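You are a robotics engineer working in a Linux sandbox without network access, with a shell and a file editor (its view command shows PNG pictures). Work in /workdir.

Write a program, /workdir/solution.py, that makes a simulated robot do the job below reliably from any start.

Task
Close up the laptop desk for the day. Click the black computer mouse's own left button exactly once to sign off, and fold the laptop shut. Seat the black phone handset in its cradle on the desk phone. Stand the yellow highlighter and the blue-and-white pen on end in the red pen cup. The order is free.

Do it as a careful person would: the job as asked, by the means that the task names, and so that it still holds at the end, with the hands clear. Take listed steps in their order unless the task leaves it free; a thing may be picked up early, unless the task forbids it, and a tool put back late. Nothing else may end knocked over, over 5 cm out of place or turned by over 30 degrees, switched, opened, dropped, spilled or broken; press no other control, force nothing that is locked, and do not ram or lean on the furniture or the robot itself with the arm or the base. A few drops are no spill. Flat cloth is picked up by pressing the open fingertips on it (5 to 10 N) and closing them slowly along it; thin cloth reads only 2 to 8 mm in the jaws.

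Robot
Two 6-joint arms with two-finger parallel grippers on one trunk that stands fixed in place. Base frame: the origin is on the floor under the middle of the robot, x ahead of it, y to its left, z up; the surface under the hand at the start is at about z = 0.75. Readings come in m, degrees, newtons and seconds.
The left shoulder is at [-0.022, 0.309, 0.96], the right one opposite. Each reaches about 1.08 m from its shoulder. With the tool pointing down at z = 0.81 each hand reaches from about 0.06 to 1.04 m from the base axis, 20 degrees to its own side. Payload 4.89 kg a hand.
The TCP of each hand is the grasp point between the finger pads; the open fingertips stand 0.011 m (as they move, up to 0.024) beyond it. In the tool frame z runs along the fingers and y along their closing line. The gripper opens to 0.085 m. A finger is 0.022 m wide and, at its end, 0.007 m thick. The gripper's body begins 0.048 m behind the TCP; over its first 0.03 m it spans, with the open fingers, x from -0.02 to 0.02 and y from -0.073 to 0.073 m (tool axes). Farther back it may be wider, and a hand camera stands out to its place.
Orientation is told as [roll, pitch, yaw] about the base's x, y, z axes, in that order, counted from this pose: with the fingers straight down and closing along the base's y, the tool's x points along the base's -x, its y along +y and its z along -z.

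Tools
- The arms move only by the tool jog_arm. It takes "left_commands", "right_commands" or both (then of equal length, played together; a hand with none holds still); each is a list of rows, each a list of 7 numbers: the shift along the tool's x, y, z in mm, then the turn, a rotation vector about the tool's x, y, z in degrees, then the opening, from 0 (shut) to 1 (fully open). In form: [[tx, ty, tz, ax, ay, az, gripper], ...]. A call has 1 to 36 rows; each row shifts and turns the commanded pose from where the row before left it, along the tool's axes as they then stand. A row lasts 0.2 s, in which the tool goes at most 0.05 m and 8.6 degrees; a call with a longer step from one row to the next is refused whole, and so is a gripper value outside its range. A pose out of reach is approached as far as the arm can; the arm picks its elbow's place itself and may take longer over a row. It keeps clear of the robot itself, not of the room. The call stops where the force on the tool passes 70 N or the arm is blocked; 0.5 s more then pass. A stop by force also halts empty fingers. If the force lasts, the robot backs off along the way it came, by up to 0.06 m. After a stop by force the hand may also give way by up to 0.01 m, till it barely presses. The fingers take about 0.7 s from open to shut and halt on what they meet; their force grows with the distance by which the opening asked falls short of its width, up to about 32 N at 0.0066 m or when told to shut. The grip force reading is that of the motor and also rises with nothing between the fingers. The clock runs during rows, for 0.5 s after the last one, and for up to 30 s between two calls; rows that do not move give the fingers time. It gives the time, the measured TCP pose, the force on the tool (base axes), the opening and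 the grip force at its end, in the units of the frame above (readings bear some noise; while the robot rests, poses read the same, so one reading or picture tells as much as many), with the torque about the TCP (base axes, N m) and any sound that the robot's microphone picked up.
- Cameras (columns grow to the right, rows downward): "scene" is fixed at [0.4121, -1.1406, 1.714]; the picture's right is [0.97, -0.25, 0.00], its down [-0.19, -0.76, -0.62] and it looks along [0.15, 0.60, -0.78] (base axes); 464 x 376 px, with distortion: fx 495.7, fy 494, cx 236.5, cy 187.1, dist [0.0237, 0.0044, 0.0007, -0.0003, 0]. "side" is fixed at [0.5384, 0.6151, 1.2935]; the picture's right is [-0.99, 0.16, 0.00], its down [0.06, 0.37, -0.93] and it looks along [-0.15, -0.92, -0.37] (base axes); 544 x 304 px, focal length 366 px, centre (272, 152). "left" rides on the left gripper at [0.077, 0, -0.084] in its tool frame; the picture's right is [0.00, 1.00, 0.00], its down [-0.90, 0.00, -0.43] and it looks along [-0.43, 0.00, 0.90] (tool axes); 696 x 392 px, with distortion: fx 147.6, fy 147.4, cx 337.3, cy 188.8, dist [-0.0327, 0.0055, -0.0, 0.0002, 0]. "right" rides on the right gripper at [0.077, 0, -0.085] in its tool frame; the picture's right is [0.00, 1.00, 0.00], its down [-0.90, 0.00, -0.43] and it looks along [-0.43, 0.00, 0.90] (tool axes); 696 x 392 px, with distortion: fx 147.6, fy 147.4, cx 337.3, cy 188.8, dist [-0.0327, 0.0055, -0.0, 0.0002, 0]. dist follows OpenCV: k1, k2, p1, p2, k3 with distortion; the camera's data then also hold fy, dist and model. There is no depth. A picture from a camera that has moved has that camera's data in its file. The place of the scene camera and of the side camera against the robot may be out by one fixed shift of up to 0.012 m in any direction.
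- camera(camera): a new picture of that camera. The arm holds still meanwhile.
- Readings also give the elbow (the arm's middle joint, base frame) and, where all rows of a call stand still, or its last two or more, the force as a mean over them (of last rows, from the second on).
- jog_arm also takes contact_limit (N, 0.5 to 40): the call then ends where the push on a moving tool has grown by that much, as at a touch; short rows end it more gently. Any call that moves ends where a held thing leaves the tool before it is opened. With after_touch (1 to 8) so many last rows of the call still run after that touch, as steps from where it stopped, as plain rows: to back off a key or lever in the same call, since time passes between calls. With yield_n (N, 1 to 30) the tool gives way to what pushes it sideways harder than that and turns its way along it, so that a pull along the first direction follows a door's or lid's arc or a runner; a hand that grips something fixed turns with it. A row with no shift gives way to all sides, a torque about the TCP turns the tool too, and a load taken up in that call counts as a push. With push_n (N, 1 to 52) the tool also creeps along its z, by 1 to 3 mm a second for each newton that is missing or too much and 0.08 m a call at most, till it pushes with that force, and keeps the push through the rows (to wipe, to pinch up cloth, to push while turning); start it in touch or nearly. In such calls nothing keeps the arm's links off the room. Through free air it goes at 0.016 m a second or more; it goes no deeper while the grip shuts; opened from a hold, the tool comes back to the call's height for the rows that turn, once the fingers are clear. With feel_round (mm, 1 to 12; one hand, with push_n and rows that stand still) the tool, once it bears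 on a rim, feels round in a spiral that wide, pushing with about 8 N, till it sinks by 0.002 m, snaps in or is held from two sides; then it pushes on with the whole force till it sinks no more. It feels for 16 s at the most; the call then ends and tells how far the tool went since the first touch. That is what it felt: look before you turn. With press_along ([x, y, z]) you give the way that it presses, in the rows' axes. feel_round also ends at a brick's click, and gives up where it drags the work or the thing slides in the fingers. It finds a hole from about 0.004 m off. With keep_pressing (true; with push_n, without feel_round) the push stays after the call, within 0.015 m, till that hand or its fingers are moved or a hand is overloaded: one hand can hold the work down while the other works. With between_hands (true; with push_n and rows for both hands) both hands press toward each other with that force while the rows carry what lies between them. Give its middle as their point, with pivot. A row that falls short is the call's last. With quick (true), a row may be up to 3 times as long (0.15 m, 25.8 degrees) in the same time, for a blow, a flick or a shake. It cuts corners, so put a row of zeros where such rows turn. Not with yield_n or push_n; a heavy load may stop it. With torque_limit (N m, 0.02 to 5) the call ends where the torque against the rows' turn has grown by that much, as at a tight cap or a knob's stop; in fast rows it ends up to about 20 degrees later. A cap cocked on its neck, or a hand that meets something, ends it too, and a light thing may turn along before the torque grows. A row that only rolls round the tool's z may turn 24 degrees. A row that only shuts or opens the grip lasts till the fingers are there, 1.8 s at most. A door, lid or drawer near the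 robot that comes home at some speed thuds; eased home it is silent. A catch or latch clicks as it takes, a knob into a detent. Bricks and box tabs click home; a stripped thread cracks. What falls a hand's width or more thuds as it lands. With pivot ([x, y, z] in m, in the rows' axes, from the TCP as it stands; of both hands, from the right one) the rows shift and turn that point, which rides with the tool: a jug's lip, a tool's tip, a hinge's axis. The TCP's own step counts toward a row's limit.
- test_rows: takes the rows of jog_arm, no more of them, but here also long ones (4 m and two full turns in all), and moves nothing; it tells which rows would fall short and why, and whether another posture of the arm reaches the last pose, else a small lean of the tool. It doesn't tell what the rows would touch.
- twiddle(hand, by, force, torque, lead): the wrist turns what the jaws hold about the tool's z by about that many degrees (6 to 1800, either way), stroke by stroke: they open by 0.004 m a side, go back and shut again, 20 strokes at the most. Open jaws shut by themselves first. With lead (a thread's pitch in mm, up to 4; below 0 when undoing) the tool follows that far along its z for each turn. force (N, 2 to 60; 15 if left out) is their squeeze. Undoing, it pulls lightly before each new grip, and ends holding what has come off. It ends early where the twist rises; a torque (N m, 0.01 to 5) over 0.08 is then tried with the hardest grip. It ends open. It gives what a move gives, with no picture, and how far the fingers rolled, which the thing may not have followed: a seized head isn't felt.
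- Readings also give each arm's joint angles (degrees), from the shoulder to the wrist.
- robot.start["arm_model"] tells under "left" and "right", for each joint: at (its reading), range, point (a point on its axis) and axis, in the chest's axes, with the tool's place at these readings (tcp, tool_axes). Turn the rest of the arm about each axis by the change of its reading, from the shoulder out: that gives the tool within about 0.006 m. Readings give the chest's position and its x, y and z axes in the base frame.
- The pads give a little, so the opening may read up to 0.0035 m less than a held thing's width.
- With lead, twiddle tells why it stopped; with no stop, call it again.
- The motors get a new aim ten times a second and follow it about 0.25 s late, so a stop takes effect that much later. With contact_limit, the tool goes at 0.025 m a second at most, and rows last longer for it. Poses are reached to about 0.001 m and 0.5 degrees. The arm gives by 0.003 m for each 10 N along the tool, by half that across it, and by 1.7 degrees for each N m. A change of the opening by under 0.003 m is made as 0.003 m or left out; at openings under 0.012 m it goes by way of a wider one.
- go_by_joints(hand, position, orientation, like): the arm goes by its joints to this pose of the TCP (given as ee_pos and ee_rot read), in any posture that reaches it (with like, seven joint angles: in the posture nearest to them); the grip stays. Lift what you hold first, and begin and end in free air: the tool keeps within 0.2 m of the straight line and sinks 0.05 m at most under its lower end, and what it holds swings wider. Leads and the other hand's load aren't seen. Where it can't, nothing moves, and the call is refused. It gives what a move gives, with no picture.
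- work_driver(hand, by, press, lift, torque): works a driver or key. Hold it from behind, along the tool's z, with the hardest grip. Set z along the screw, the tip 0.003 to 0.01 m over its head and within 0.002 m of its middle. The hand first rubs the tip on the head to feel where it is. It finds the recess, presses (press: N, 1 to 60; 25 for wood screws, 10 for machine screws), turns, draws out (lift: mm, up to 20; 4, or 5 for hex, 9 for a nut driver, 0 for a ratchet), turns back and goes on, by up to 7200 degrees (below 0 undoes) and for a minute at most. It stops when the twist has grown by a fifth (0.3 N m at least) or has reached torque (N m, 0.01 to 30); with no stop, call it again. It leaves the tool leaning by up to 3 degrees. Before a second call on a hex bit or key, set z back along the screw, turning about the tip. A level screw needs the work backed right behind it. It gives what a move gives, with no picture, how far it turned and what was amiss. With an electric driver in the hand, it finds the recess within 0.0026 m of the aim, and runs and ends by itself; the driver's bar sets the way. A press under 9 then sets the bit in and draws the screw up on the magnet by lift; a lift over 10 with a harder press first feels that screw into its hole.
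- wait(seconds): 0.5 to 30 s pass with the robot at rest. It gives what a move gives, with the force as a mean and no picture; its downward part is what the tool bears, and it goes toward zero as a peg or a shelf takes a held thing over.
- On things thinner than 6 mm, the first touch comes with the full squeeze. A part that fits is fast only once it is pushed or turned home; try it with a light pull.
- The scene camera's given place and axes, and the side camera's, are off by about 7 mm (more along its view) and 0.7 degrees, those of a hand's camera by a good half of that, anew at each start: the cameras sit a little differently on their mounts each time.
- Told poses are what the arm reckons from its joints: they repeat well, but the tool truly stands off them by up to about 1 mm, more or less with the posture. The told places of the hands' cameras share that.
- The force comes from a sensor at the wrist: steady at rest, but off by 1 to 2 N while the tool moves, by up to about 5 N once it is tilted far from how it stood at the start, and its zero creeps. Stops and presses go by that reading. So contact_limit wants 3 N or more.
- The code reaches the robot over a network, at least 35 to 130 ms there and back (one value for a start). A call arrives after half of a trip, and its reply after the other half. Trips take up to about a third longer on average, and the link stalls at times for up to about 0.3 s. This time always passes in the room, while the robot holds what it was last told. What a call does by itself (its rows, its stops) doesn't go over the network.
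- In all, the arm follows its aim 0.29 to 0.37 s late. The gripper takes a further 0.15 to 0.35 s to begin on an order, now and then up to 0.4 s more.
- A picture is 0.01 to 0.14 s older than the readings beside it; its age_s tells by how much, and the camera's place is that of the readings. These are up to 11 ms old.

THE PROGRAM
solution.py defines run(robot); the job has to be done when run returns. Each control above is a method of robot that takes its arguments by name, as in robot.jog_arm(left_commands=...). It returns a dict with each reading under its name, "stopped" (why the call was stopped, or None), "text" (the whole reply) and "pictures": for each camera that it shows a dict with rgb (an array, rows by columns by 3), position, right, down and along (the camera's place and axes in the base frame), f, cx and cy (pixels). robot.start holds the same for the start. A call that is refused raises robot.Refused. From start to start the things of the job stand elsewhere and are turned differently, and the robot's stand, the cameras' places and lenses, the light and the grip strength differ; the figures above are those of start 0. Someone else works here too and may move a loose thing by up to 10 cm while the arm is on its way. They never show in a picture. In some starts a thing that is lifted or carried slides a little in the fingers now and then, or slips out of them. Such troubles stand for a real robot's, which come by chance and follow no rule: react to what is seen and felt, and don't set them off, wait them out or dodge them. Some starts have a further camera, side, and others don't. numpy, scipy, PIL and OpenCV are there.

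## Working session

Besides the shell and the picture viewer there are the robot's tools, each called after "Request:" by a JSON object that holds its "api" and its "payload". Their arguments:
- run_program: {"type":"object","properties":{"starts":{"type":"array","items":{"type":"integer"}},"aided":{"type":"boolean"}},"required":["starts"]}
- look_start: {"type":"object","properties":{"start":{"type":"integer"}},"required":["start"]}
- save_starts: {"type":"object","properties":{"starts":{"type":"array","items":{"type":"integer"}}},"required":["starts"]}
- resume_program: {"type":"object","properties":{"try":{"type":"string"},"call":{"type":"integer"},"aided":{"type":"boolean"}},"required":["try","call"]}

Start 0 reads:
time: 0.0
left_ee_pos: [0.4717, -0.0516, 1.1569]
left_ee_rot: [0.0, 0.0, 0.0]
left_ft_force: [0.0, 0.0, 0.0]
left_torque: [0.0, 0.0, 0.0]
left_width: 0.0851
left_finger_force: 0.1
left_joint angles: [36.5, 16.5, 0.0, 68.9, 85.4, 90.0, 36.5]
left_elbow: [0.1531, 0.343, 1.368]
right_ee_pos: [0.4933, -0.5416, 1.1311]
right_ee_rot: [-0.1, -0.2, -0.1]
right_ft_force: [0.0, 0.0, 0.0]
right_torque: [0.0, 0.0, 0.0]
right_width: 0.0851
right_finger_force: 0.1
right_joint angles: [-33.0, -8.5, 0.0, 99.6, 91.2, 90.0, -32.9]
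right_elbow: [0.0112, -0.3799, 1.3799]
chest position: [0.0, -0.0001, 0.9602]
chest axes: [[1.0, -0.0004, 0.0], [0.0004, 1.0, 0.0], [0.0, 0.0, 1.0]]
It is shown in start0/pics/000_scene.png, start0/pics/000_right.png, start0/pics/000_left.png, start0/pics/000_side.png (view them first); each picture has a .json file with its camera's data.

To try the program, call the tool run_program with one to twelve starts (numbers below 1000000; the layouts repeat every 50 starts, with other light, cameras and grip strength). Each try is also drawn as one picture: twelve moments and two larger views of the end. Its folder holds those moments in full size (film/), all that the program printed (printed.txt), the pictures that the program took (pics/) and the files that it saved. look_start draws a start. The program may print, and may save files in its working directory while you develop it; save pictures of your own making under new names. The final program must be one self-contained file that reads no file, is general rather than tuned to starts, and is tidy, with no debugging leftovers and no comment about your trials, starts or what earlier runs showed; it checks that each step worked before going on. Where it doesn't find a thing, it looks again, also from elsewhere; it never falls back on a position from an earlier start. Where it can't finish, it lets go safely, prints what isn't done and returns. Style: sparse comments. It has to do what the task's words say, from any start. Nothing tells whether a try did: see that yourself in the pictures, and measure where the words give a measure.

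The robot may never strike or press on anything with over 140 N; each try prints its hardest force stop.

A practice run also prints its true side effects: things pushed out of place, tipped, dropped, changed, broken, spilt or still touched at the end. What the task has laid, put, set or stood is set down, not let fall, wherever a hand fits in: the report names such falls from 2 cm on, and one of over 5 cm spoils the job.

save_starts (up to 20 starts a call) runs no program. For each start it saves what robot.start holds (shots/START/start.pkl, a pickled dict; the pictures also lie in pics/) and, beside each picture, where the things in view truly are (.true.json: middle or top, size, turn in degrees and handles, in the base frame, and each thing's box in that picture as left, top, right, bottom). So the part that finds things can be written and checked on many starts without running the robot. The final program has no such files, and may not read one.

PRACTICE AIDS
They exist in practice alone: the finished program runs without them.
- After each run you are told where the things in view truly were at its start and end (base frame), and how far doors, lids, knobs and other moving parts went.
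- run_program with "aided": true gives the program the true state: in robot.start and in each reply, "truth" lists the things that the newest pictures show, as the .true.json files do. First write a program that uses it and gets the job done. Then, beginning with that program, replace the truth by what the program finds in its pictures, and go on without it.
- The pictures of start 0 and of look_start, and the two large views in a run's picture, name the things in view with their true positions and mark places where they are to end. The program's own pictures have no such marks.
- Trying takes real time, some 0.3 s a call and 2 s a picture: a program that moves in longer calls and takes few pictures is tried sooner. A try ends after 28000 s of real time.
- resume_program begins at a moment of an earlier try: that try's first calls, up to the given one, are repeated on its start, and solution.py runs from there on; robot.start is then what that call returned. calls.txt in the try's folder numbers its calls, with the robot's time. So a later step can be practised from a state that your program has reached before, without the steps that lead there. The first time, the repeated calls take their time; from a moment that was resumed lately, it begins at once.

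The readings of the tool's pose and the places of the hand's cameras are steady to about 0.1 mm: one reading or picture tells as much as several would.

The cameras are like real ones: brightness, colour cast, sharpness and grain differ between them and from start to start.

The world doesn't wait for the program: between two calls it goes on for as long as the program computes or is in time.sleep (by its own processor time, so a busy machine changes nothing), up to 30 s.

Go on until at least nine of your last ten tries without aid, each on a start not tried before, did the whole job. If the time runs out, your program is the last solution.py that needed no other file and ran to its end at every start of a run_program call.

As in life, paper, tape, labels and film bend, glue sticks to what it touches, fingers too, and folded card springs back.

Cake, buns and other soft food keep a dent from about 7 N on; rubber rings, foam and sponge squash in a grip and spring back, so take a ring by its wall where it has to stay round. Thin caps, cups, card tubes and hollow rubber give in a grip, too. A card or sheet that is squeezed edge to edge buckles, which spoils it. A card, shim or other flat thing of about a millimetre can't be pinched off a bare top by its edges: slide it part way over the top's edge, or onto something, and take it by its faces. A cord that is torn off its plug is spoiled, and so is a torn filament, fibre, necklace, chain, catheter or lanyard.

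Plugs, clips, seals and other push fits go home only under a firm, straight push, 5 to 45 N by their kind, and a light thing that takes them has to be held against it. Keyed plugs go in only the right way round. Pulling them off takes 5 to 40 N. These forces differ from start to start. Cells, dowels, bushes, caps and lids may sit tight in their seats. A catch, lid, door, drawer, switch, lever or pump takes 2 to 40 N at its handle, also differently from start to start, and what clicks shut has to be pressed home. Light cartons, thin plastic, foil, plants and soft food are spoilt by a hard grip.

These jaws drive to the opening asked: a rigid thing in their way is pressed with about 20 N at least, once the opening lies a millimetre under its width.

```bash
cd /workdir; ls -laR . | head -50; cat start0/pics/*.json; nproc; free -g; python3 -c "import cv2, scipy, numpy; print(cv2.__version__, scipy.__version__, numpy.__version__)"; pip list 2>/dev/null
```

```text
.:
total 16
drwxr-xr-x  4 agent agent 4096 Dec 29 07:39 .
drwxr-xr-x 22 root  root  4096 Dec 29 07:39 ..
drwxr-xr-x  2 agent agent 4096 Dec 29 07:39 pics
drwxr-xr-x  3 agent agent 4096 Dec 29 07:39 start0

./pics:
total 8
drwxr-xr-x 2 agent agent 4096 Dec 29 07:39 .
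drwxr-xr-x 4 agent agent 4096 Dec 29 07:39 ..

./start0:
total 12
drwxr-xr-x 3 agent agent 4096 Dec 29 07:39 .
drwxr-xr-x 4 agent agent 4096 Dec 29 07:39 ..
drwxr-xr-x 2 agent agent 4096 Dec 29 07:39 pics

./start0/pics:
total 1440
drwxr-xr-x 2 agent agent   4096 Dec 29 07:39 .
drwxr-xr-x 3 agent agent   4096 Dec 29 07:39 ..
-rw-r--r-- 1 agent agent    273 Jan  1  1970 000_left.json
-rw-r--r-- 1 agent agent 406437 Jan  1  1970 000_left.png
-rw-r--r-- 1 agent agent    270 Jan  1  1970 000_right.json
-rw-r--r-- 1 agent agent 464115 Jan  1  1970 000_right.png
-rw-r--r-- 1 agent agent    276 Jan  1  1970 000_scene.json
-rw-r--r-- 1 agent agent 267039 Jan  1  1970 000_scene.png
-rw-r--r-- 1 agent agent    197 Jan  1  1970 000_side.json
-rw-r--r-- 1 agent agent 300716 Jan  1  1970 000_side.png
{"position": [0.3945, -0.0517, 1.2421], "right": [-0.0002, 1.0, 0.0006], "down": [0.9028, -0.0001, 0.4299], "along": [0.4299, 0.0006, -0.9028], "f": 147.6, "cx": 337.3, "cy": 188.8, "fy": 147.4, "dist": [-0.0327, 0.0055, -0.0, 0.0002, 0], "model": "radial", "age_s": 0.039}{"position": [0.4173, -0.5416, 1.2132], "right": [0.0001, 1.0, -0.0003], "down": [0.9016, 0.0, 0.4325], "along": [0.4325, -0.0003, -0.9016], "f": 147.6, "cx": 337.3, "cy": 188.8, "fy": 147.4, "dist": [-0.0327, 0.0055, -0.0, 0.0002, 0], "model": "radial", "age_s": 0.042}{"position": [0.4121, -1.1406, 1.714], "right": [0.9687, -0.2481, 0.0], "down": [-0.1939, -0.7569, -0.6241], "along": [0.1548, 0.6045, -0.7814], "f": 495.7, "cx": 236.5, "cy": 187.1, "fy": 494.0, "dist": [0.0237, 0.0044, 0.0007, -0.0003, 0], "model": "radial", "age_s": 0.074}{"position": [0.5384, 0.6151, 1.2935], "right": [-0.9874, 0.1584, 0.0], "down": [0.0587, 0.3661, -0.9287], "along": [-0.1471, -0.917, -0.3707], "f": 366.0, "cx": 272.0, "cy": 152.0, "age_s":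 0.079}2
               total        used        free      shared  buff/cache   available
Mem:               3           0           3           0           0           3
Swap:              0           0           0
4.12.0 1.16.1 2.3.5
```

View /workdir/start0/pics/000_scene.png

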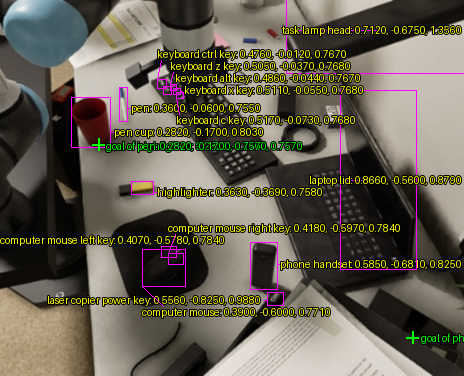

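View /workdir/start0/pics/000_right.png

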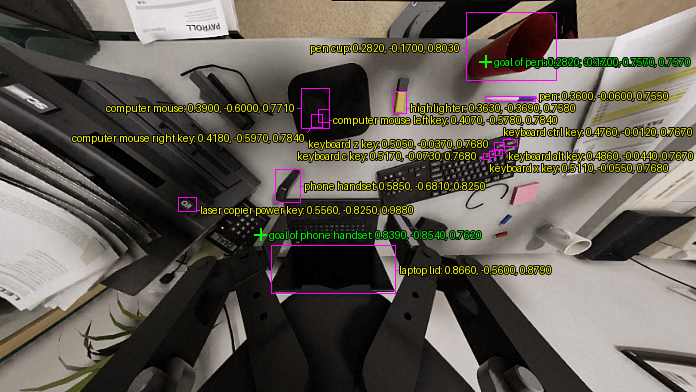

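View /workdir/start0/pics/000_left.png

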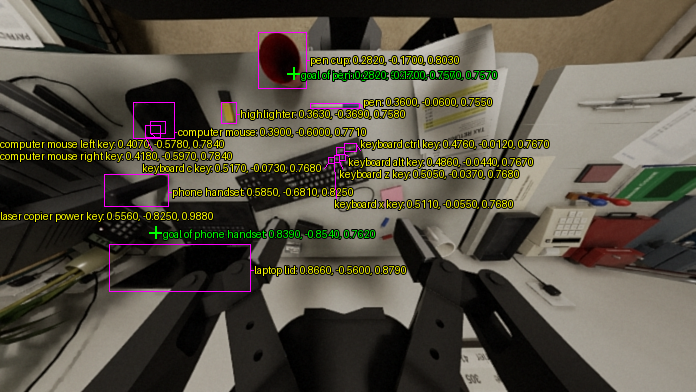

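View /workdir/start0/pics/000_side.png

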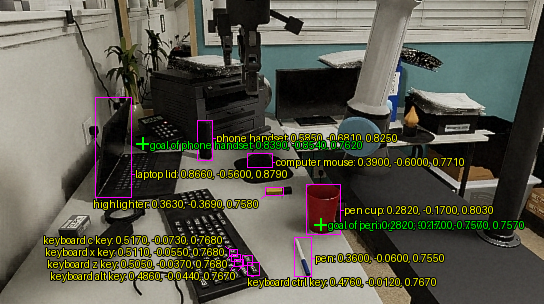

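Request:
{"api": "save_starts", "payload": {"starts": [0,1,2,3,4,5,6,7,8,9,10,11,12,13,14,15,16,17,18,19]}}

```text
shots/0: start.pkl, pics/000_scene.true.json, pics/000_right.true.json, pics/000_left.true.json, pics/000_side.true.json
shots/1: start.pkl, pics/000_scene.true.json, pics/000_right.true.json, pics/000_left.true.json, pics/000_side.true.json
shots/2: start.pkl, pics/000_scene.true.json, pics/000_right.true.json, pics/000_left.true.json, pics/000_side.true.json
shots/3: start.pkl, pics/000_scene.true.json, pics/000_right.true.json, pics/000_left.true.json, pics/000_side.true.json
shots/4: start.pkl, pics/000_scene.true.json, pics/000_right.true.json, pics/000_left.true.json, pics/000_side.true.json
shots/5: start.pkl, pics/000_scene.true.json, pics/000_right.true.json, pics/000_left.true.json, pics/000_side.true.json
shots/6: start.pkl, pics/000_scene.true.json, pics/000_right.true.json, pics/000_left.true.json, pics/000_side.true.json
shots/7: start.pkl, pics/000_scene.true.json, pics/000_right.true.json, pics/000_left.true.json, pics/000_side.true.json
shots/8: start.pkl, pics/000_scene.true.json, pics/000_right.true.json, pics/000_left.true.json, pics/000_side.true.json
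shots/9: start.pkl, pics/000_scene.true.json, pics/000_right.true.json, pics/000_left.true.json, pics/000_side.true.json
shots/10: start.pkl, pics/000_scene.true.json, pics/000_right.true.json, pics/000_left.true.json, pics/000_side.true.json
shots/11: start.pkl, pics/000_scene.true.json, pics/000_right.true.json, pics/000_left.true.json, pics/000_side.true.json
shots/12: start.pkl, pics/000_scene.true.json, pics/000_right.true.json, pics/000_left.true.json, pics/000_side.true.json
shots/13: start.pkl, pics/000_scene.true.json, pics/000_right.true.json, pics/000_left.true.json, pics/000_side.true.json
shots/14: start.pkl, pics/000_scene.true.json, pics/000_right.true.json, pics/000_left.true.json, pics/000_side.true.json
shots/15: start.pkl, pics/000_scene.true.json, pics/000_right.true.json, pics/000_left.true.json, pics/000_side.true.json
shots/16: start.pkl, pics/000_scene.true.json, pics/000_right.true.json, pics/000_left.true.json, pics/000_side.true.json
shots/17: start.pkl, pics/000_scene.true.json, pics/000_right.true.json, pics/000_left.true.json, pics/000_side.true.json
shots/18: start.pkl, pics/000_scene.true.json, pics/000_right.true.json, pics/000_left.true.json, pics/000_side.true.json
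shots/19: start.pkl, pics/000_scene.true.json, pics/000_right.true.json, pics/000_left.true.json, pics/000_side.true.json
```

```bash
cd /workdir; ls -R shots/0 shots/1; cat shots/0/pics/000_scene.true.json; echo; cat shots/0/pics/000_right.true.json; python3 -c "
import pickle
s=pickle.load(open('shots/0/start.pkl','rb'))
for k,v in s.items():
    if k!='pictures': print(k,':',v)
for k,v in s['pictures'].items(): print(k,{a:(b if a!='rgb' else b.shape) for a,b in v.items()})
"
```

```text
shots/0:
pics
start.pkl

shots/0/pics:
000_left.json
000_left.png
000_left.true.json
000_right.json
000_right.png
000_right.true.json
000_scene.json
000_scene.png
000_scene.true.json
000_side.json
000_side.png
000_side.true.json

shots/1:
pics
start.pkl

shots/1/pics:
000_left.json
000_left.png
000_left.true.json
000_right.json
000_right.png
000_right.true.json
000_scene.json
000_scene.png
000_scene.true.json
000_side.json
000_side.png
000_side.true.json
{"time_s": 0.0, "things": [{"name": "computer mouse left key", "centre": [0.407, -0.578, 0.784], "handles": [[0.407, -0.577, 0.786]], "moves": "slides", "axis": [-0.24, -0.14, -0.96], "now": -0.0, "shut_open": [0.0, 0.002], "box": [161, 246, 176, 257]}, {"name": "phone handset", "centre": [0.585, -0.681, 0.825], "size": [0.046, 0.026, 0.15], "yaw": -25.0, "tilt": 0, "foot_top_z": [0.75, 0.9], "box": [250, 242, 277, 289]}, {"name": "phone cradle", "top": [0.839, -0.854, 0.762], "size": [0.052, 0.032], "yaw": -140.0}, {"name": "laptop lid", "centre": [0.866, -0.56, 0.879], "handles": [[0.839, -0.575, 0.983]], "moves": "turns", "axis": [0.0, 1.0, 0.0], "pivot": [0.893, -0.575, 0.774], "now": 75.0, "shut_open": [0.0, 125.0], "box": [340, 90, 416, 269]}, {"name": "highlighter", "centre": [0.363, -0.369, 0.758], "size": [0.016, 0.024, 0.073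], "yaw": 178.0, "tilt": 90, "foot_top_z": [0.75, 0.766], "box": [131, 181, 153, 194]}, {"name": "pen cup", "centre": [0.282, -0.17, 0.803], "size": [0.086, 0.084, 0.105], "yaw": 121.0, "tilt": 0, "foot_top_z": [0.75, 0.855], "box": [71, 97, 110, 147]}, {"name": "pen", "centre": [0.36, -0.06, 0.755], "size": [0.01, 0.009, 0.14], "yaw": 180.0, "tilt": 90, "foot_top_z": [0.75, 0.759], "box": [119, 87, 127, 121]}, {"name": "laser copier power key", "centre": [0.556, -0.825, 0.988], "handles": [[0.555, -0.823, 0.991]], "moves": "slides", "axis": [0.38, -0.47, -0.8], "now": -0.0, "shut_open": [0.0, 0.003], "box": [267, 292, 283, 305]}, {"name": "task lamp head", "centre": [0.712, -0.675, 1.356], "handles": [[0.687, -0.675, 1.351]], "moves": "turns", "axis": [0.0, 1.0, 0.0], "pivot": [0.821, -0.675, 1.38], "now": -0.0, "shut_open": [-30.0, 40.0], "box": [286, -8, 476, 73]}, {"name": "computer mouse right key", "centre": [0.418, -0.597, 0.784], "handles": [[0.418, -0.596, 0.786]], "moves": "slides", "axis": [-0.24, -0.14, -0.96], "now": -0.0, "shut_open": [0.0, 0.002], "box": [168, 253, 183, 264]}, {"name": "computer mouse", "centre": [0.39, -0.6, 0.771], "size": [0.061, 0.106, 0.037], "yaw": -60.0, "tilt": 0, "foot_top_z": [0.753, 0.79], "box": [142, 249, 185, 286]}, {"name": "keyboard alt key", "centre": [0.486, -0.044, 0.767], "handles": [[0.486, -0.044, 0.771]], "moves": "slides", "axis": [0.04, 0.01, -1.0], "now": -0.0, "shut_open": [0.0, 0.003], "box": [163, 86, 171, 94]}, {"name": "keyboard z key", "centre": [0.505, -0.037, 0.768], "handles": [[0.505, -0.037, 0.772]], "moves": "slides", "axis": [0.04, 0.01, -1.0], "now": -0.0, "shut_open": [0.0, 0.003], "box": [170, 84, 176, 90]}, {"name": "keyboard x key", "centre": [0.511, -0.055, 0.768], "handles": [[0.511, -0.055, 0.772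]], "moves": "slides", "axis": [0.04, 0.01, -1.0], "now": -0.0, "shut_open": [0.0, 0.003], "box": [173, 88, 180, 94]}, {"name": "keyboard ctrl key", "centre": [0.476, -0.012, 0.767], "handles": [[0.476, -0.012, 0.771]], "moves": "slides", "axis": [0.04, 0.01, -1.0], "now": -0.0, "shut_open": [0.0, 0.003], "box": [157, 79, 166, 88]}, {"name": "keyboard c key", "centre": [0.517, -0.073, 0.768], "handles": [[0.516, -0.073, 0.772]], "moves": "slides", "axis": [0.04, 0.01, -1.0], "now": -0.0, "shut_open": [0.0, 0.003], "box": [176, 92, 183, 98]}]}
{"time_s": 0.0, "things": [{"name": "computer mouse left key", "centre": [0.407, -0.578, 0.784], "handles": [[0.407, -0.577, 0.786]], "moves": "slides", "axis": [-0.24, -0.14, -0.96], "now": -0.0, "shut_open": [0.0, 0.002], "box": [318, 109, 329, 122]}, {"name": "phone handset", "centre": [0.585, -0.681, 0.825], "size": [0.046, 0.026, 0.15], "yaw": -25.0, "tilt": 0, "foot_top_z": [0.75, 0.9], "box": [275, 169, 300, 202]}, {"name": "phone cradle", "top": [0.839, -0.854, 0.762], "size": [0.052, 0.032], "yaw": -140.0}, {"name": "laptop lid", "centre": [0.866, -0.56, 0.879], "handles": [[0.839, -0.575, 0.983]], "moves": "turns", "axis": [0.0, 1.0, 0.0], "pivot": [0.893, -0.575, 0.774], "now": 75.0, "shut_open": [0.0, 125.0], "box": [271, 245, 395, 293]}, {"name": "highlighter", "centre": [0.363, -0.369, 0.758], "size": [0.016, 0.024, 0.073], "yaw": 178.0, "tilt": 90, "foot_top_z": [0.75, 0.766], "box": [393, 91, 406, 113]}, {"name": "pen cup", "centre": [0.282, -0.17, 0.803], "size": [0.086, 0.084, 0.105], "yaw": 121.0, "tilt": 0, "foot_top_z": [0.75, 0.855], "box": [466, 12, 556, 80]}, {"name": "pen", "centre": [0.36, -0.06, 0.755], "size": [0.01, 0.009, 0.14], "yaw": 180.0, "tilt": 90, "foot_top_z": [0.75, 0.759], "box": [485, 96, 535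, 101]}, {"name": "laser copier power key", "centre": [0.556, -0.825, 0.988], "handles": [[0.555, -0.823, 0.991]], "moves": "slides", "axis": [0.38, -0.47, -0.8], "now": -0.0, "shut_open": [0.0, 0.003], "box": [178, 197, 196, 211]}, {"name": "task lamp head", "centre": [0.712, -0.675, 1.356], "handles": [[0.687, -0.675, 1.351]], "moves": "turns", "axis": [0.0, 1.0, 0.0], "pivot": [0.821, -0.675, 1.38], "now": -0.0, "shut_open": [-30.0, 40.0]}, {"name": "computer mouse right key", "centre": [0.418, -0.597, 0.784], "handles": [[0.418, -0.596, 0.786]], "moves": "slides", "axis": [-0.24, -0.14, -0.96], "now": -0.0, "shut_open": [0.0, 0.002], "box": [311, 114, 322, 127]}, {"name": "computer mouse", "centre": [0.39, -0.6, 0.771], "size": [0.061, 0.106, 0.037], "yaw": -60.0, "tilt": 0, "foot_top_z": [0.753, 0.79], "box": [301, 88, 329, 128]}, {"name": "keyboard alt key", "centre": [0.486, -0.044, 0.767], "handles": [[0.486, -0.044, 0.771]], "moves": "slides", "axis": [0.04, 0.01, -1.0], "now": -0.0, "shut_open": [0.0, 0.003], "box": [494, 142, 504, 150]}, {"name": "keyboard z key", "centre": [0.505, -0.037, 0.768], "handles": [[0.505, -0.037, 0.772]], "moves": "slides", "axis": [0.04, 0.01, -1.0], "now": -0.0, "shut_open": [0.0, 0.003], "box": [495, 149, 502, 155]}, {"name": "keyboard x key", "centre": [0.511, -0.055, 0.768], "handles": [[0.511, -0.055, 0.772]], "moves": "slides", "axis": [0.04, 0.01, -1.0], "now": -0.0, "shut_open": [0.0, 0.003], "box": [489, 151, 495, 157]}, {"name": "keyboard ctrl key", "centre": [0.476, -0.012, 0.767], "handles": [[0.476, -0.012, 0.771]], "moves": "slides", "axis": [0.04, 0.01, -1.0], "now": -0.0, "shut_open": [0.0, 0.003], "box": [503, 139, 517, 146]}, {"name": "keyboard c key", "centre": [0.517, -0.073, 0.768], "handles": [[0.516, -0.073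, 0.772]], "moves": "slides", "axis": [0.04, 0.01, -1.0], "now": -0.0, "shut_open": [0.0, 0.003], "box": [483, 153, 489, 159]}]}stopped : None
text : time: 0.0
left_ee_pos: [0.4717, -0.0516, 1.1569]
left_ee_rot: [0.0, 0.0, 0.0]
left_ft_force: [0.0, 0.0, 0.0]
left_torque: [0.0, 0.0, 0.0]
left_width: 0.0851
left_finger_force: 0.1
left_joint angles: [36.5, 16.5, 0.0, 68.9, 85.4, 90.0, 36.5]
left_elbow: [0.1531, 0.343, 1.368]
right_ee_pos: [0.4933, -0.5416, 1.1311]
right_ee_rot: [-0.1, -0.2, -0.1]
right_ft_force: [0.0, 0.0, 0.0]
right_torque: [0.0, 0.0, 0.0]
right_width: 0.0851
right_finger_force: 0.1
right_joint angles: [-33.0, -8.5, 0.0, 99.6, 91.2, 90.0, -32.9]
right_elbow: [0.0112, -0.3799, 1.3799]
chest position: [0.0, -0.0001, 0.9602]
chest axes: [[1.0, -0.0004, 0.0], [0.0004, 1.0, 0.0], [0.0, 0.0, 1.0]]
time : 0.0
left_ee_pos : [0.4717, -0.0516, 1.1569]
left_ee_rot : [0.0, 0.0, 0.0]
left_ft_force : [0.0, 0.0, 0.0]
left_torque : [0.0, 0.0, 0.0]
left_width : 0.0851
left_finger_force : 0.1
left_joint angles : [36.5, 16.5, 0.0, 68.9, 85.4, 90.0, 36.5]
left_elbow : [0.1531, 0.343, 1.368]
right_ee_pos : [0.4933, -0.5416, 1.1311]
right_ee_rot : [-0.1, -0.2, -0.1]
right_ft_force : [0.0, 0.0, 0.0]
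right_torque : [0.0, 0.0, 0.0]
right_width : 0.0851
right_finger_force : 0.1
right_joint angles : [-33.0, -8.5, 0.0, 99.6, 91.2, 90.0, -32.9]
right_elbow : [0.0112, -0.3799, 1.3799]
chest position : [0.0, -0.0001, 0.9602]
chest axes : [[1.0, -0.0004, 0.0], [0.0004, 1.0, 0.0], [0.0, 0.0, 1.0]]
arm_model : {'left': {'at': [36.51, 16.49, 0.0, 68.93, 85.43, 90.01, 36.51], 'range': [[-170.0, 170.0], [-95.0, 112.0], [0.0, 0.0], [2.0, 164.0], [-66.0, 273.0], [-170.0, 170.0], [-175.0, 175.0]], 'point': [[0.06, 0.42, 0.0], [-0.0221, 0.3091, 0.0], [-0.0221, 0.3091, 0.0], [0.1528, 0.3426, 0.4075], [0.4669, 0.1101, 0.4388], [0.3913, 0.008, 0.4388], [0.4717, -0.0515, 0.3388]], 'axis': [[0.0, 0.0, -1.0], [0.595, 0.8037, 0.0], [0.0, 0.0, 0.0], [0.595, 0.8037, 0.0], [-0.595, -0.8037, 0.0], [0.8037, -0.595, 0.0001], [-0.0001, 0.0, 1.0]], 'slides': [False, False, False, False, False, False, False], 'tcp': [0.4717, -0.0515, 0.1968], 'tool_axes': [[-1.0, 0.0001, -0.0001], [0.0001, 1.0, 0.0], [0.0001, 0.0, -1.0]]}, 'right': {'at': [-32.99, -8.5, 0.0, 99.58, 91.25, 89.96, -32.95], 'range': [[-170.0, 170.0], [-95.0, 112.0], [0.0, 0.0], [2.0, 164.0], [-66.0, 273.0], [-170.0, 170.0], [-175.0, 175.0]], 'point': [[0.06, -0.42, 0.0], [0.1351, -0.3043, 0.0], [0.1351, -0.3043, 0.0], [0.0111, -0.3799, 0.4203], [0.3398, -0.5933, 0.413], [0.409, -0.4868, 0.413], [0.4932, -0.5413, 0.3133]], 'axis': [[0.0, 0.0, 1.0], [0.5445, 0.8388, 0.0], [0.0, 0.0, 0.0], [0.5445, 0.8388, 0.0], [-0.5445, -0.8388, 0.0], [-0.8388, 0.5445, -0.003], [0.0029, -0.001, -1.0]], 'slides': [False, False, False, False, False, False, False], 'tcp': [0.4936, -0.5415, 0.1712], 'tool_axes': [[-1.0, 0.0007, -0.0029], [0.0007, 1.0, -0.001], [0.0029, -0.001, -1.0]]}}
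scene {'position': array([ 0.4121, -1.1406,  1.714 ]), 'right': array([ 0.9687, -0.2481,  0.    ]), 'down': array([-0.1939, -0.7569, -0.6241]), 'along': array([ 0.1548,  0.6045, -0.7814]), 'f': 495.7, 'cx': 236.5, 'cy': 187.1, 'fy': 494.0, 'dist': array([ 0.0237,  0.0044,  0.0007, -0.0003,  0.    ]), 'model': 'radial', 'age_s': 0.074, 'rgb': (376, 464, 3)}
right {'position': array([ 0.4173, -0.5416,  1.2132]), 'right': array([ 1.e-04,  1.e+00, -3.e-04]), 'down': array([0.9016, 0.    , 0.4325]), 'along': array([ 4.325e-01, -3.000e-04, -9.016e-01]), 'f': 147.6, 'cx': 337.3, 'cy': 188.8, 'fy': 147.4, 'dist': array([-0.0327,  0.0055, -0.    ,  0.0002,  0.    ]), 'model': 'radial', 'age_s': 0.042, 'rgb': (392, 696, 3)}
left {'position': array([ 0.3945, -0.0517,  1.2421]), 'right': array([-2.e-04,  1.e+00,  6.e-04]), 'down': array([ 9.028e-01, -1.000e-04,  4.299e-01]), 'along': array([ 4.299e-01,  6.000e-04, -9.028e-01]), 'f': 147.6, 'cx': 337.3, 'cy': 188.8, 'fy': 147.4, 'dist': array([-0.0327,  0.0055, -0.    ,  0.0002,  0.    ]), 'model': 'radial', 'age_s': 0.039, 'rgb': (392, 696, 3)}
side {'position': array([0.5384, 0.6151, 1.2935]), 'right': array([-0.9874,  0.1584,  0.    ]), 'down': array([ 0.0587,  0.3661, -0.9287]), 'along': array([-0.1471, -0.917 , -0.3707]), 'f': 366.0, 'cx': 272.0, 'cy': 152.0, 'age_s': 0.079, 'rgb': (304, 544, 3)}
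```

Request:
{"api": "save_starts", "payload": {"starts": [20,21,22,23,24,25,26,27,28,29,30,31,32,33,34,35,36,37,38,39]}}

```text
shots/20: start.pkl, pics/000_scene.true.json, pics/000_right.true.json, pics/000_left.true.json, pics/000_side.true.json
shots/21: start.pkl, pics/000_scene.true.json, pics/000_right.true.json, pics/000_left.true.json, pics/000_side.true.json
shots/22: start.pkl, pics/000_scene.true.json, pics/000_right.true.json, pics/000_left.true.json, pics/000_side.true.json
shots/23: start.pkl, pics/000_scene.true.json, pics/000_right.true.json, pics/000_left.true.json, pics/000_side.true.json
shots/24: start.pkl, pics/000_scene.true.json, pics/000_right.true.json, pics/000_left.true.json, pics/000_side.true.json
shots/25: start.pkl, pics/000_scene.true.json, pics/000_right.true.json, pics/000_left.true.json, pics/000_side.true.json
shots/26: start.pkl, pics/000_scene.true.json, pics/000_right.true.json, pics/000_left.true.json, pics/000_side.true.json
shots/27: start.pkl, pics/000_scene.true.json, pics/000_right.true.json, pics/000_left.true.json, pics/000_side.true.json
shots/28: start.pkl, pics/000_scene.true.json, pics/000_right.true.json, pics/000_left.true.json, pics/000_side.true.json
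shots/29: start.pkl, pics/000_scene.true.json, pics/000_right.true.json, pics/000_left.true.json, pics/000_side.true.json
shots/30: start.pkl, pics/000_scene.true.json, pics/000_right.true.json, pics/000_left.true.json, pics/000_side.true.json
shots/31: start.pkl, pics/000_scene.true.json, pics/000_right.true.json, pics/000_left.true.json, pics/000_side.true.json
shots/32: start.pkl, pics/000_scene.true.json, pics/000_right.true.json, pics/000_left.true.json, pics/000_side.true.json
shots/33: start.pkl, pics/000_scene.true.json, pics/000_right.true.json, pics/000_left.true.json, pics/000_side.true.json
shots/34: start.pkl, pics/000_scene.true.json, pics/000_right.true.json, pics/000_left.true.json, pics/000_side.true.json
shots/35: start.pkl, pics/000_scene.true.json, pics/000_right.true.json, pics/000_left.true.json, pics/000_side.true.json
shots/36: start.pkl, pics/000_scene.true.json, pics/000_right.true.json, pics/000_left.true.json, pics/000_side.true.json
shots/37: start.pkl, pics/000_scene.true.json, pics/000_right.true.json, pics/000_left.true.json, pics/000_side.true.json
shots/38: start.pkl, pics/000_scene.true.json, pics/000_right.true.json, pics/000_left.true.json, pics/000_side.true.json
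shots/39: start.pkl, pics/000_scene.true.json, pics/000_right.true.json, pics/000_left.true.json, pics/000_side.true.json
```

```bash
cd /workdir; mkdir -p tools v; cat > tools/tab.py <<'E'
import json,pickle,glob,os,sys
import numpy as np
def truth(n):
    T={}
    for f in glob.glob(f'shots/{n}/pics/*.true.json'):
        for t in json.load(open(f))['things']: T[t['name']]=t
    return T
if __name__=='__main__':
    ns=sorted(int(x) for x in os.listdir('shots'))
    names=set()
    for n in ns: names|=set(truth(n))
    print(names)
    for nm in ['computer mouse','computer mouse left key','phone handset','phone cradle','laptop lid','highlighter','pen','pen cup','task lamp head','laser copier power key']:
        print('==',nm)
        for n in ns:
            t=truth(n).get(nm)
            if t is None: print(n,None); continue
            print(n,{k:v for k,v in t.items() if k not in('name','box','moves')})
    for n in ns:
        s=pickle.load(open(f'shots/{n}/start.pkl','rb'))
        print(n,s['left_ee_pos'],s['right_ee_pos'],s['left_ee_rot'],s['right_ee_rot'],s['chest position'],{k:(v['rgb'].shape[:2],v['f'],list(map(float,v['position']))) for k,v in s['pictures'].items() if k!='left'})
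E
python3 tools/tab.py > v/tab.txt; grep -n == v/tab.txt; sed -n 1,125p v/tab.txt | cut -c1-190
```

```text
2:== computer mouse
43:== computer mouse left key
84:== phone handset
125:== phone cradle
166:== laptop lid
207:== highlighter
248:== pen
289:== pen cup
330:== task lamp head
371:== laser copier power key
{'phone handset', 'computer mouse left key', 'keyboard pad point key', 'highlighter', 'keyboard alt key', 'laser copier scan key', 'keyboard shift key', 'keyboard caps key', 'mouse mat', 'co
== computer mouse
0 {'centre': [0.39, -0.6, 0.771], 'size': [0.061, 0.106, 0.037], 'yaw': -60.0, 'tilt': 0, 'foot_top_z': [0.753, 0.79]}
1 {'centre': [0.44, -0.6, 0.771], 'size': [0.061, 0.106, 0.037], 'yaw': -60.0, 'tilt': 0, 'foot_top_z': [0.753, 0.79]}
2 None
3 {'centre': [0.39, -0.55, 0.771], 'size': [0.061, 0.106, 0.037], 'yaw': -60.0, 'tilt': 0, 'foot_top_z': [0.753, 0.79]}
4 {'centre': [0.39, -0.55, 0.771], 'size': [0.061, 0.106, 0.037], 'yaw': -60.0, 'tilt': 0, 'foot_top_z': [0.753, 0.79]}
5 {'centre': [0.39, -0.55, 0.771], 'size': [0.061, 0.106, 0.037], 'yaw': -60.0, 'tilt': 0, 'foot_top_z': [0.753, 0.79]}
6 None
7 None
8 None
9 None
10 {'centre': [0.39, -0.6, 0.771], 'size': [0.061, 0.106, 0.037], 'yaw': -60.0, 'tilt': 0, 'foot_top_z': [0.753, 0.79]}
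11 None
12 None
13 {'centre': [0.39, -0.55, 0.771], 'size': [0.061, 0.106, 0.037], 'yaw': -60.0, 'tilt': 0, 'foot_top_z': [0.753, 0.79]}
14 {'centre': [0.39, -0.55, 0.771], 'size': [0.061, 0.106, 0.037], 'yaw': -60.0, 'tilt': 0, 'foot_top_z': [0.753, 0.79]}
15 None
16 {'centre': [0.39, -0.55, 0.771], 'size': [0.061, 0.106, 0.037], 'yaw': -60.0, 'tilt': 0, 'foot_top_z': [0.753, 0.79]}
17 None
18 {'centre': [0.39, -0.6, 0.771], 'size': [0.061, 0.106, 0.037], 'yaw': -60.0, 'tilt': 0, 'foot_top_z': [0.753, 0.79]}
19 None
20 None
21 None
22 None
23 {'centre': [0.44, -0.6, 0.771], 'size': [0.061, 0.106, 0.037], 'yaw': -60.0, 'tilt': 0, 'foot_top_z': [0.753, 0.79]}
24 None
25 {'centre': [0.44, -0.6, 0.771], 'size': [0.061, 0.106, 0.037], 'yaw': -60.0, 'tilt': 0, 'foot_top_z': [0.753, 0.79]}
26 None
27 None
28 {'centre': [0.39, -0.55, 0.771], 'size': [0.061, 0.106, 0.037], 'yaw': -60.0, 'tilt': 0, 'foot_top_z': [0.753, 0.79]}
29 {'centre': [0.39, -0.55, 0.771], 'size': [0.061, 0.106, 0.037], 'yaw': -60.0, 'tilt': 0, 'foot_top_z': [0.753, 0.79]}
30 None
31 None
32 None
33 {'centre': [0.39, -0.55, 0.771], 'size': [0.061, 0.106, 0.037], 'yaw': -60.0, 'tilt': 0, 'foot_top_z': [0.753, 0.79]}
34 {'centre': [0.39, -0.55, 0.771], 'size': [0.061, 0.106, 0.037], 'yaw': -60.0, 'tilt': 0, 'foot_top_z': [0.753, 0.79]}
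35 {'centre': [0.39, -0.6, 0.771], 'size': [0.061, 0.106, 0.037], 'yaw': -60.0, 'tilt': 0, 'foot_top_z': [0.753, 0.79]}
36 {'centre': [0.49, -0.6, 0.771], 'size': [0.061, 0.106, 0.037], 'yaw': -60.0, 'tilt': 0, 'foot_top_z': [0.753, 0.79]}
37 {'centre': [0.44, -0.6, 0.771], 'size': [0.061, 0.106, 0.037], 'yaw': -60.0, 'tilt': 0, 'foot_top_z': [0.753, 0.79]}
38 None
39 {'centre': [0.44, -0.6, 0.771], 'size': [0.061, 0.106, 0.037], 'yaw': -60.0, 'tilt': 0, 'foot_top_z': [0.753, 0.79]}
== computer mouse left key
0 {'centre': [0.407, -0.578, 0.784], 'handles': [[0.407, -0.577, 0.786]], 'axis': [-0.24, -0.14, -0.96], 'now': -0.0, 'shut_open': [0.0, 0.002]}
1 {'centre': [0.457, -0.578, 0.784], 'handles': [[0.457, -0.577, 0.786]], 'axis': [-0.24, -0.14, -0.96], 'now': -0.0, 'shut_open': [0.0, 0.002]}
2 {'centre': [0.407, -0.528, 0.784], 'handles': [[0.407, -0.527, 0.786]], 'axis': [-0.24, -0.14, -0.96], 'now': -0.0, 'shut_open': [0.0, 0.002]}
3 {'centre': [0.407, -0.527, 0.784], 'handles': [[0.407, -0.527, 0.786]], 'axis': [-0.24, -0.14, -0.96], 'now': -0.0, 'shut_open': [0.0, 0.002]}
4 {'centre': [0.407, -0.527, 0.784], 'handles': [[0.407, -0.527, 0.786]], 'axis': [-0.24, -0.14, -0.96], 'now': -0.0, 'shut_open': [0.0, 0.002]}
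5 {'centre': [0.407, -0.527, 0.784], 'handles': [[0.407, -0.527, 0.786]], 'axis': [-0.24, -0.14, -0.96], 'now': -0.0, 'shut_open': [0.0, 0.002]}
6 {'centre': [0.407, -0.577, 0.784], 'handles': [[0.407, -0.577, 0.786]], 'axis': [-0.24, -0.14, -0.96], 'now': -0.0, 'shut_open': [0.0, 0.002]}
7 {'centre': [0.457, -0.578, 0.784], 'handles': [[0.457, -0.577, 0.786]], 'axis': [-0.24, -0.14, -0.96], 'now': -0.0, 'shut_open': [0.0, 0.002]}
8 {'centre': [0.457, -0.577, 0.784], 'handles': [[0.457, -0.577, 0.786]], 'axis': [-0.24, -0.14, -0.96], 'now': -0.0, 'shut_open': [0.0, 0.002]}
9 {'centre': [0.407, -0.527, 0.784], 'handles': [[0.407, -0.527, 0.786]], 'axis': [-0.24, -0.14, -0.96], 'now': -0.0, 'shut_open': [0.0, 0.002]}
10 {'centre': [0.407, -0.578, 0.784], 'handles': [[0.407, -0.577, 0.786]], 'axis': [-0.24, -0.14, -0.96], 'now': -0.0, 'shut_open': [0.0, 0.002]}
11 {'centre': [0.407, -0.577, 0.784], 'handles': [[0.407, -0.577, 0.786]], 'axis': [-0.24, -0.14, -0.96], 'now': -0.0, 'shut_open': [0.0, 0.002]}
12 {'centre': [0.457, -0.578, 0.784], 'handles': [[0.457, -0.577, 0.786]], 'axis': [-0.24, -0.14, -0.96], 'now': -0.0, 'shut_open': [0.0, 0.002]}
13 {'centre': [0.407, -0.527, 0.784], 'handles': [[0.407, -0.527, 0.786]], 'axis': [-0.24, -0.14, -0.96], 'now': -0.0, 'shut_open': [0.0, 0.002]}
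14 {'centre': [0.407, -0.527, 0.784], 'handles': [[0.407, -0.527, 0.786]], 'axis': [-0.24, -0.14, -0.96], 'now': -0.0, 'shut_open': [0.0, 0.002]}
15 {'centre': [0.407, -0.528, 0.784], 'handles': [[0.407, -0.527, 0.786]], 'axis': [-0.24, -0.14, -0.96], 'now': -0.0, 'shut_open': [0.0, 0.002]}
16 {'centre': [0.407, -0.527, 0.784], 'handles': [[0.407, -0.527, 0.786]], 'axis': [-0.24, -0.14, -0.96], 'now': -0.0, 'shut_open': [0.0, 0.002]}
17 {'centre': [0.457, -0.577, 0.784], 'handles': [[0.457, -0.577, 0.786]], 'axis': [-0.24, -0.14, -0.96], 'now': -0.0, 'shut_open': [0.0, 0.002]}
18 {'centre': [0.407, -0.578, 0.784], 'handles': [[0.407, -0.577, 0.786]], 'axis': [-0.24, -0.14, -0.96], 'now': -0.0, 'shut_open': [0.0, 0.002]}
19 {'centre': [0.407, -0.578, 0.784], 'handles': [[0.407, -0.577, 0.786]], 'axis': [-0.24, -0.14, -0.96], 'now': -0.0, 'shut_open': [0.0, 0.002]}
20 {'centre': [0.457, -0.577, 0.784], 'handles': [[0.457, -0.577, 0.786]], 'axis': [-0.24, -0.14, -0.96], 'now': -0.0, 'shut_open': [0.0, 0.002]}
21 {'centre': [0.407, -0.578, 0.784], 'handles': [[0.407, -0.577, 0.786]], 'axis': [-0.24, -0.14, -0.96], 'now': -0.0, 'shut_open': [0.0, 0.002]}
22 {'centre': [0.457, -0.577, 0.784], 'handles': [[0.457, -0.577, 0.786]], 'axis': [-0.24, -0.14, -0.96], 'now': -0.0, 'shut_open': [0.0, 0.002]}
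23 {'centre': [0.457, -0.577, 0.784], 'handles': [[0.457, -0.577, 0.786]], 'axis': [-0.24, -0.14, -0.96], 'now': -0.0, 'shut_open': [0.0, 0.002]}
24 {'centre': [0.407, -0.528, 0.784], 'handles': [[0.407, -0.527, 0.786]], 'axis': [-0.24, -0.14, -0.96], 'now': -0.0, 'shut_open': [0.0, 0.002]}
25 {'centre': [0.457, -0.577, 0.784], 'handles': [[0.457, -0.577, 0.786]], 'axis': [-0.24, -0.14, -0.96], 'now': -0.0, 'shut_open': [0.0, 0.002]}
26 {'centre': [0.407, -0.527, 0.784], 'handles': [[0.407, -0.527, 0.786]], 'axis': [-0.24, -0.14, -0.96], 'now': -0.0, 'shut_open': [0.0, 0.002]}
27 {'centre': [0.407, -0.527, 0.784], 'handles': [[0.407, -0.527, 0.786]], 'axis': [-0.24, -0.14, -0.96], 'now': -0.0, 'shut_open': [0.0, 0.002]}
28 {'centre': [0.407, -0.528, 0.784], 'handles': [[0.407, -0.527, 0.786]], 'axis': [-0.24, -0.14, -0.96], 'now': -0.0, 'shut_open': [0.0, 0.002]}
29 {'centre': [0.407, -0.527, 0.784], 'handles': [[0.407, -0.527, 0.786]], 'axis': [-0.24, -0.14, -0.96], 'now': -0.0, 'shut_open': [0.0, 0.002]}
30 {'centre': [0.407, -0.528, 0.784], 'handles': [[0.407, -0.527, 0.786]], 'axis': [-0.24, -0.14, -0.96], 'now': -0.0, 'shut_open': [0.0, 0.002]}
31 {'centre': [0.407, -0.578, 0.784], 'handles': [[0.407, -0.577, 0.786]], 'axis': [-0.24, -0.14, -0.96], 'now': -0.0, 'shut_open': [0.0, 0.002]}
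32 {'centre': [0.407, -0.577, 0.784], 'handles': [[0.407, -0.577, 0.786]], 'axis': [-0.24, -0.14, -0.96], 'now': -0.0, 'shut_open': [0.0, 0.002]}
33 {'centre': [0.407, -0.527, 0.784], 'handles': [[0.407, -0.527, 0.786]], 'axis': [-0.24, -0.14, -0.96], 'now': -0.0, 'shut_open': [0.0, 0.002]}
34 {'centre': [0.407, -0.527, 0.784], 'handles': [[0.407, -0.527, 0.786]], 'axis': [-0.24, -0.14, -0.96], 'now': -0.0, 'shut_open': [0.0, 0.002]}
35 {'centre': [0.407, -0.577, 0.784], 'handles': [[0.407, -0.577, 0.786]], 'axis': [-0.24, -0.14, -0.96], 'now': -0.0, 'shut_open': [0.0, 0.002]}
36 {'centre': [0.507, -0.577, 0.784], 'handles': [[0.507, -0.577, 0.786]], 'axis': [-0.24, -0.14, -0.96], 'now': -0.0, 'shut_open': [0.0, 0.002]}
37 {'centre': [0.457, -0.578, 0.784], 'handles': [[0.457, -0.577, 0.786]], 'axis': [-0.24, -0.14, -0.96], 'now': -0.0, 'shut_open': [0.0, 0.002]}
38 {'centre': [0.407, -0.578, 0.784], 'handles': [[0.407, -0.577, 0.786]], 'axis': [-0.24, -0.14, -0.96], 'now': -0.0, 'shut_open': [0.0, 0.002]}
39 {'centre': [0.457, -0.577, 0.784], 'handles': [[0.457, -0.577, 0.786]], 'axis': [-0.24, -0.14, -0.96], 'now': -0.0, 'shut_open': [0.0, 0.002]}
== phone handset
0 {'centre': [0.585, -0.681, 0.825], 'size': [0.046, 0.026, 0.15], 'yaw': -25.0, 'tilt': 0, 'foot_top_z': [0.75, 0.9]}
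1 {'centre': [0.64, -0.671, 0.825], 'size': [0.046, 0.026, 0.15], 'yaw': 102.0, 'tilt': 0, 'foot_top_z': [0.75, 0.9]}
2 {'centre': [0.587, -0.505, 0.825], 'size': [0.046, 0.026, 0.15], 'yaw': -2.0, 'tilt': 0, 'foot_top_z': [0.75, 0.9]}
3 {'centre': [0.518, -0.599, 0.825], 'size': [0.046, 0.026, 0.15], 'yaw': 131.0, 'tilt': 0, 'foot_top_z': [0.75, 0.9]}
4 {'centre': [0.526, -0.447, 0.825], 'size': [0.046, 0.026, 0.15], 'yaw': -127.0, 'tilt': 0, 'foot_top_z': [0.75, 0.9]}
5 {'centre': [0.46, -0.67, 0.825], 'size': [0.046, 0.026, 0.15], 'yaw': 94.0, 'tilt': 0, 'foot_top_z': [0.75, 0.9]}
6 {'centre': [0.641, -0.578, 0.825], 'size': [0.046, 0.026, 0.15], 'yaw': -86.0, 'tilt': 0, 'foot_top_z': [0.75, 0.9]}
7 {'centre': [0.501, -0.731, 0.825], 'size': [0.046, 0.026, 0.15], 'yaw': 56.0, 'tilt': 0, 'foot_top_z': [0.75, 0.9]}
8 {'centre': [0.645, -0.57, 0.825], 'size': [0.046, 0.026, 0.15], 'yaw': -21.0, 'tilt': 0, 'foot_top_z': [0.75, 0.9]}
9 {'centre': [0.555, -0.6, 0.825], 'size': [0.046, 0.026, 0.15], 'yaw': -53.0, 'tilt': 0, 'foot_top_z': [0.75, 0.9]}
10 {'centre': [0.531, -0.555, 0.825], 'size': [0.046, 0.026, 0.15], 'yaw': -133.0, 'tilt': 0, 'foot_top_z': [0.75, 0.9]}
11 {'centre': [0.535, -0.636, 0.825], 'size': [0.046, 0.026, 0.15], 'yaw': -159.0, 'tilt': 0, 'foot_top_z': [0.75, 0.9]}
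12 {'centre': [0.577, -0.748, 0.825], 'size': [0.046, 0.026, 0.15], 'yaw': -171.0, 'tilt': 0, 'foot_top_z': [0.75, 0.9]}
13 {'centre': [0.584, -0.54, 0.825], 'size': [0.046, 0.026, 0.15], 'yaw': -3.0, 'tilt': 0, 'foot_top_z': [0.75, 0.9]}
14 {'centre': [0.619, -0.69, 0.825], 'size': [0.046, 0.026, 0.15], 'yaw': -16.0, 'tilt': 0, 'foot_top_z': [0.75, 0.9]}
15 {'centre': [0.573, -0.478, 0.825], 'size': [0.046, 0.026, 0.15], 'yaw': 41.0, 'tilt': 0, 'foot_top_z': [0.75, 0.9]}
16 {'centre': [0.62, -0.69, 0.825], 'size': [0.046, 0.026, 0.15], 'yaw': 92.0, 'tilt': 0, 'foot_top_z': [0.75, 0.9]}
17 {'centre': [0.599, -0.559, 0.825], 'size': [0.046, 0.026, 0.15], 'yaw': 5.0, 'tilt': 0, 'foot_top_z': [0.75, 0.9]}
18 {'centre': [0.581, -0.626, 0.825], 'size': [0.046, 0.026, 0.15], 'yaw': 76.0, 'tilt': 0, 'foot_top_z': [0.75, 0.9]}
19 {'centre': [0.602, -0.603, 0.825], 'size': [0.046, 0.026, 0.15], 'yaw': 164.0, 'tilt': 0, 'foot_top_z': [0.75, 0.9]}
20 {'centre': [0.579, -0.617, 0.825], 'size': [0.046, 0.026, 0.15], 'yaw': -63.0, 'tilt': 0, 'foot_top_z': [0.75, 0.9]}
21 {'centre': [0.603, -0.733, 0.825], 'size': [0.046, 0.026, 0.15], 'yaw': -20.0, 'tilt': 0, 'foot_top_z': [0.75, 0.9]}
22 {'centre': [0.658, -0.701, 0.825], 'size': [0.046, 0.026, 0.15], 'yaw': 2.0, 'tilt': 0, 'foot_top_z': [0.75, 0.9]}
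23 {'centre': [0.659, -0.635, 0.825], 'size': [0.046, 0.026, 0.15], 'yaw': -105.0, 'tilt': 0, 'foot_top_z': [0.75, 0.9]}
24 {'centre': [0.533, -0.618, 0.825], 'size': [0.046, 0.026, 0.15], 'yaw': 162.0, 'tilt': 0, 'foot_top_z': [0.75, 0.9]}
25 {'centre': [0.653, -0.58, 0.825], 'size': [0.046, 0.026, 0.15], 'yaw': 149.0, 'tilt': 0, 'foot_top_z': [0.75, 0.9]}
26 {'centre': [0.54, -0.548, 0.825], 'size': [0.046, 0.026, 0.15], 'yaw': -34.0, 'tilt': 0, 'foot_top_z': [0.75, 0.9]}
27 {'centre': [0.553, -0.527, 0.825], 'size': [0.046, 0.026, 0.15], 'yaw': 75.0, 'tilt': 0, 'foot_top_z': [0.75, 0.9]}
28 {'centre': [0.567, -0.505, 0.825], 'size': [0.046, 0.026, 0.15], 'yaw': 110.0, 'tilt': 0, 'foot_top_z': [0.75, 0.9]}
29 {'centre': [0.453, -0.686, 0.825], 'size': [0.046, 0.026, 0.15], 'yaw': -77.0, 'tilt': 0, 'foot_top_z': [0.75, 0.9]}
30 {'centre': [0.629, -0.687, 0.825], 'size': [0.046, 0.026, 0.15], 'yaw': -177.0, 'tilt': 0, 'foot_top_z': [0.75, 0.9]}
31 {'centre': [0.636, -0.541, 0.825], 'size': [0.046, 0.026, 0.15], 'yaw': -161.0, 'tilt': 0, 'foot_top_z': [0.75, 0.9]}
32 {'centre': [0.608, -0.659, 0.825], 'size': [0.046, 0.026, 0.15], 'yaw': 121.0, 'tilt': 0, 'foot_top_z': [0.75, 0.9]}
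33 {'centre': [0.562, -0.527, 0.825], 'size': [0.046, 0.026, 0.15], 'yaw': 21.0, 'tilt': 0, 'foot_top_z': [0.75, 0.9]}
34 {'centre': [0.579, -0.494, 0.825], 'size': [0.046, 0.026, 0.15], 'yaw': 54.0, 'tilt': 0, 'foot_top_z': [0.75, 0.9]}
35 {'centre': [0.543, -0.522, 0.825], 'size': [0.046, 0.026, 0.15], 'yaw': -92.0, 'tilt': 0, 'foot_top_z': [0.75, 0.9]}
36 {'centre': [0.649, -0.728, 0.825], 'size': [0.046, 0.026, 0.15], 'yaw': 57.0, 'tilt': 0, 'foot_top_z': [0.75, 0.9]}
37 {'centre': [0.673, -0.582, 0.825], 'size': [0.046, 0.026, 0.15], 'yaw': 121.0, 'tilt': 0, 'foot_top_z': [0.75, 0.9]}
38 {'centre': [0.55, -0.642, 0.825], 'size': [0.046, 0.026, 0.15], 'yaw': 107.0, 'tilt': 0, 'foot_top_z': [0.75, 0.9]}
39 {'centre': [0.591, -0.554, 0.825], 'size': [0.046, 0.026, 0.15], 'yaw': -79.0, 'tilt': 0, 'foot_top_z': [0.75, 0.9]}
== phone cradle
```

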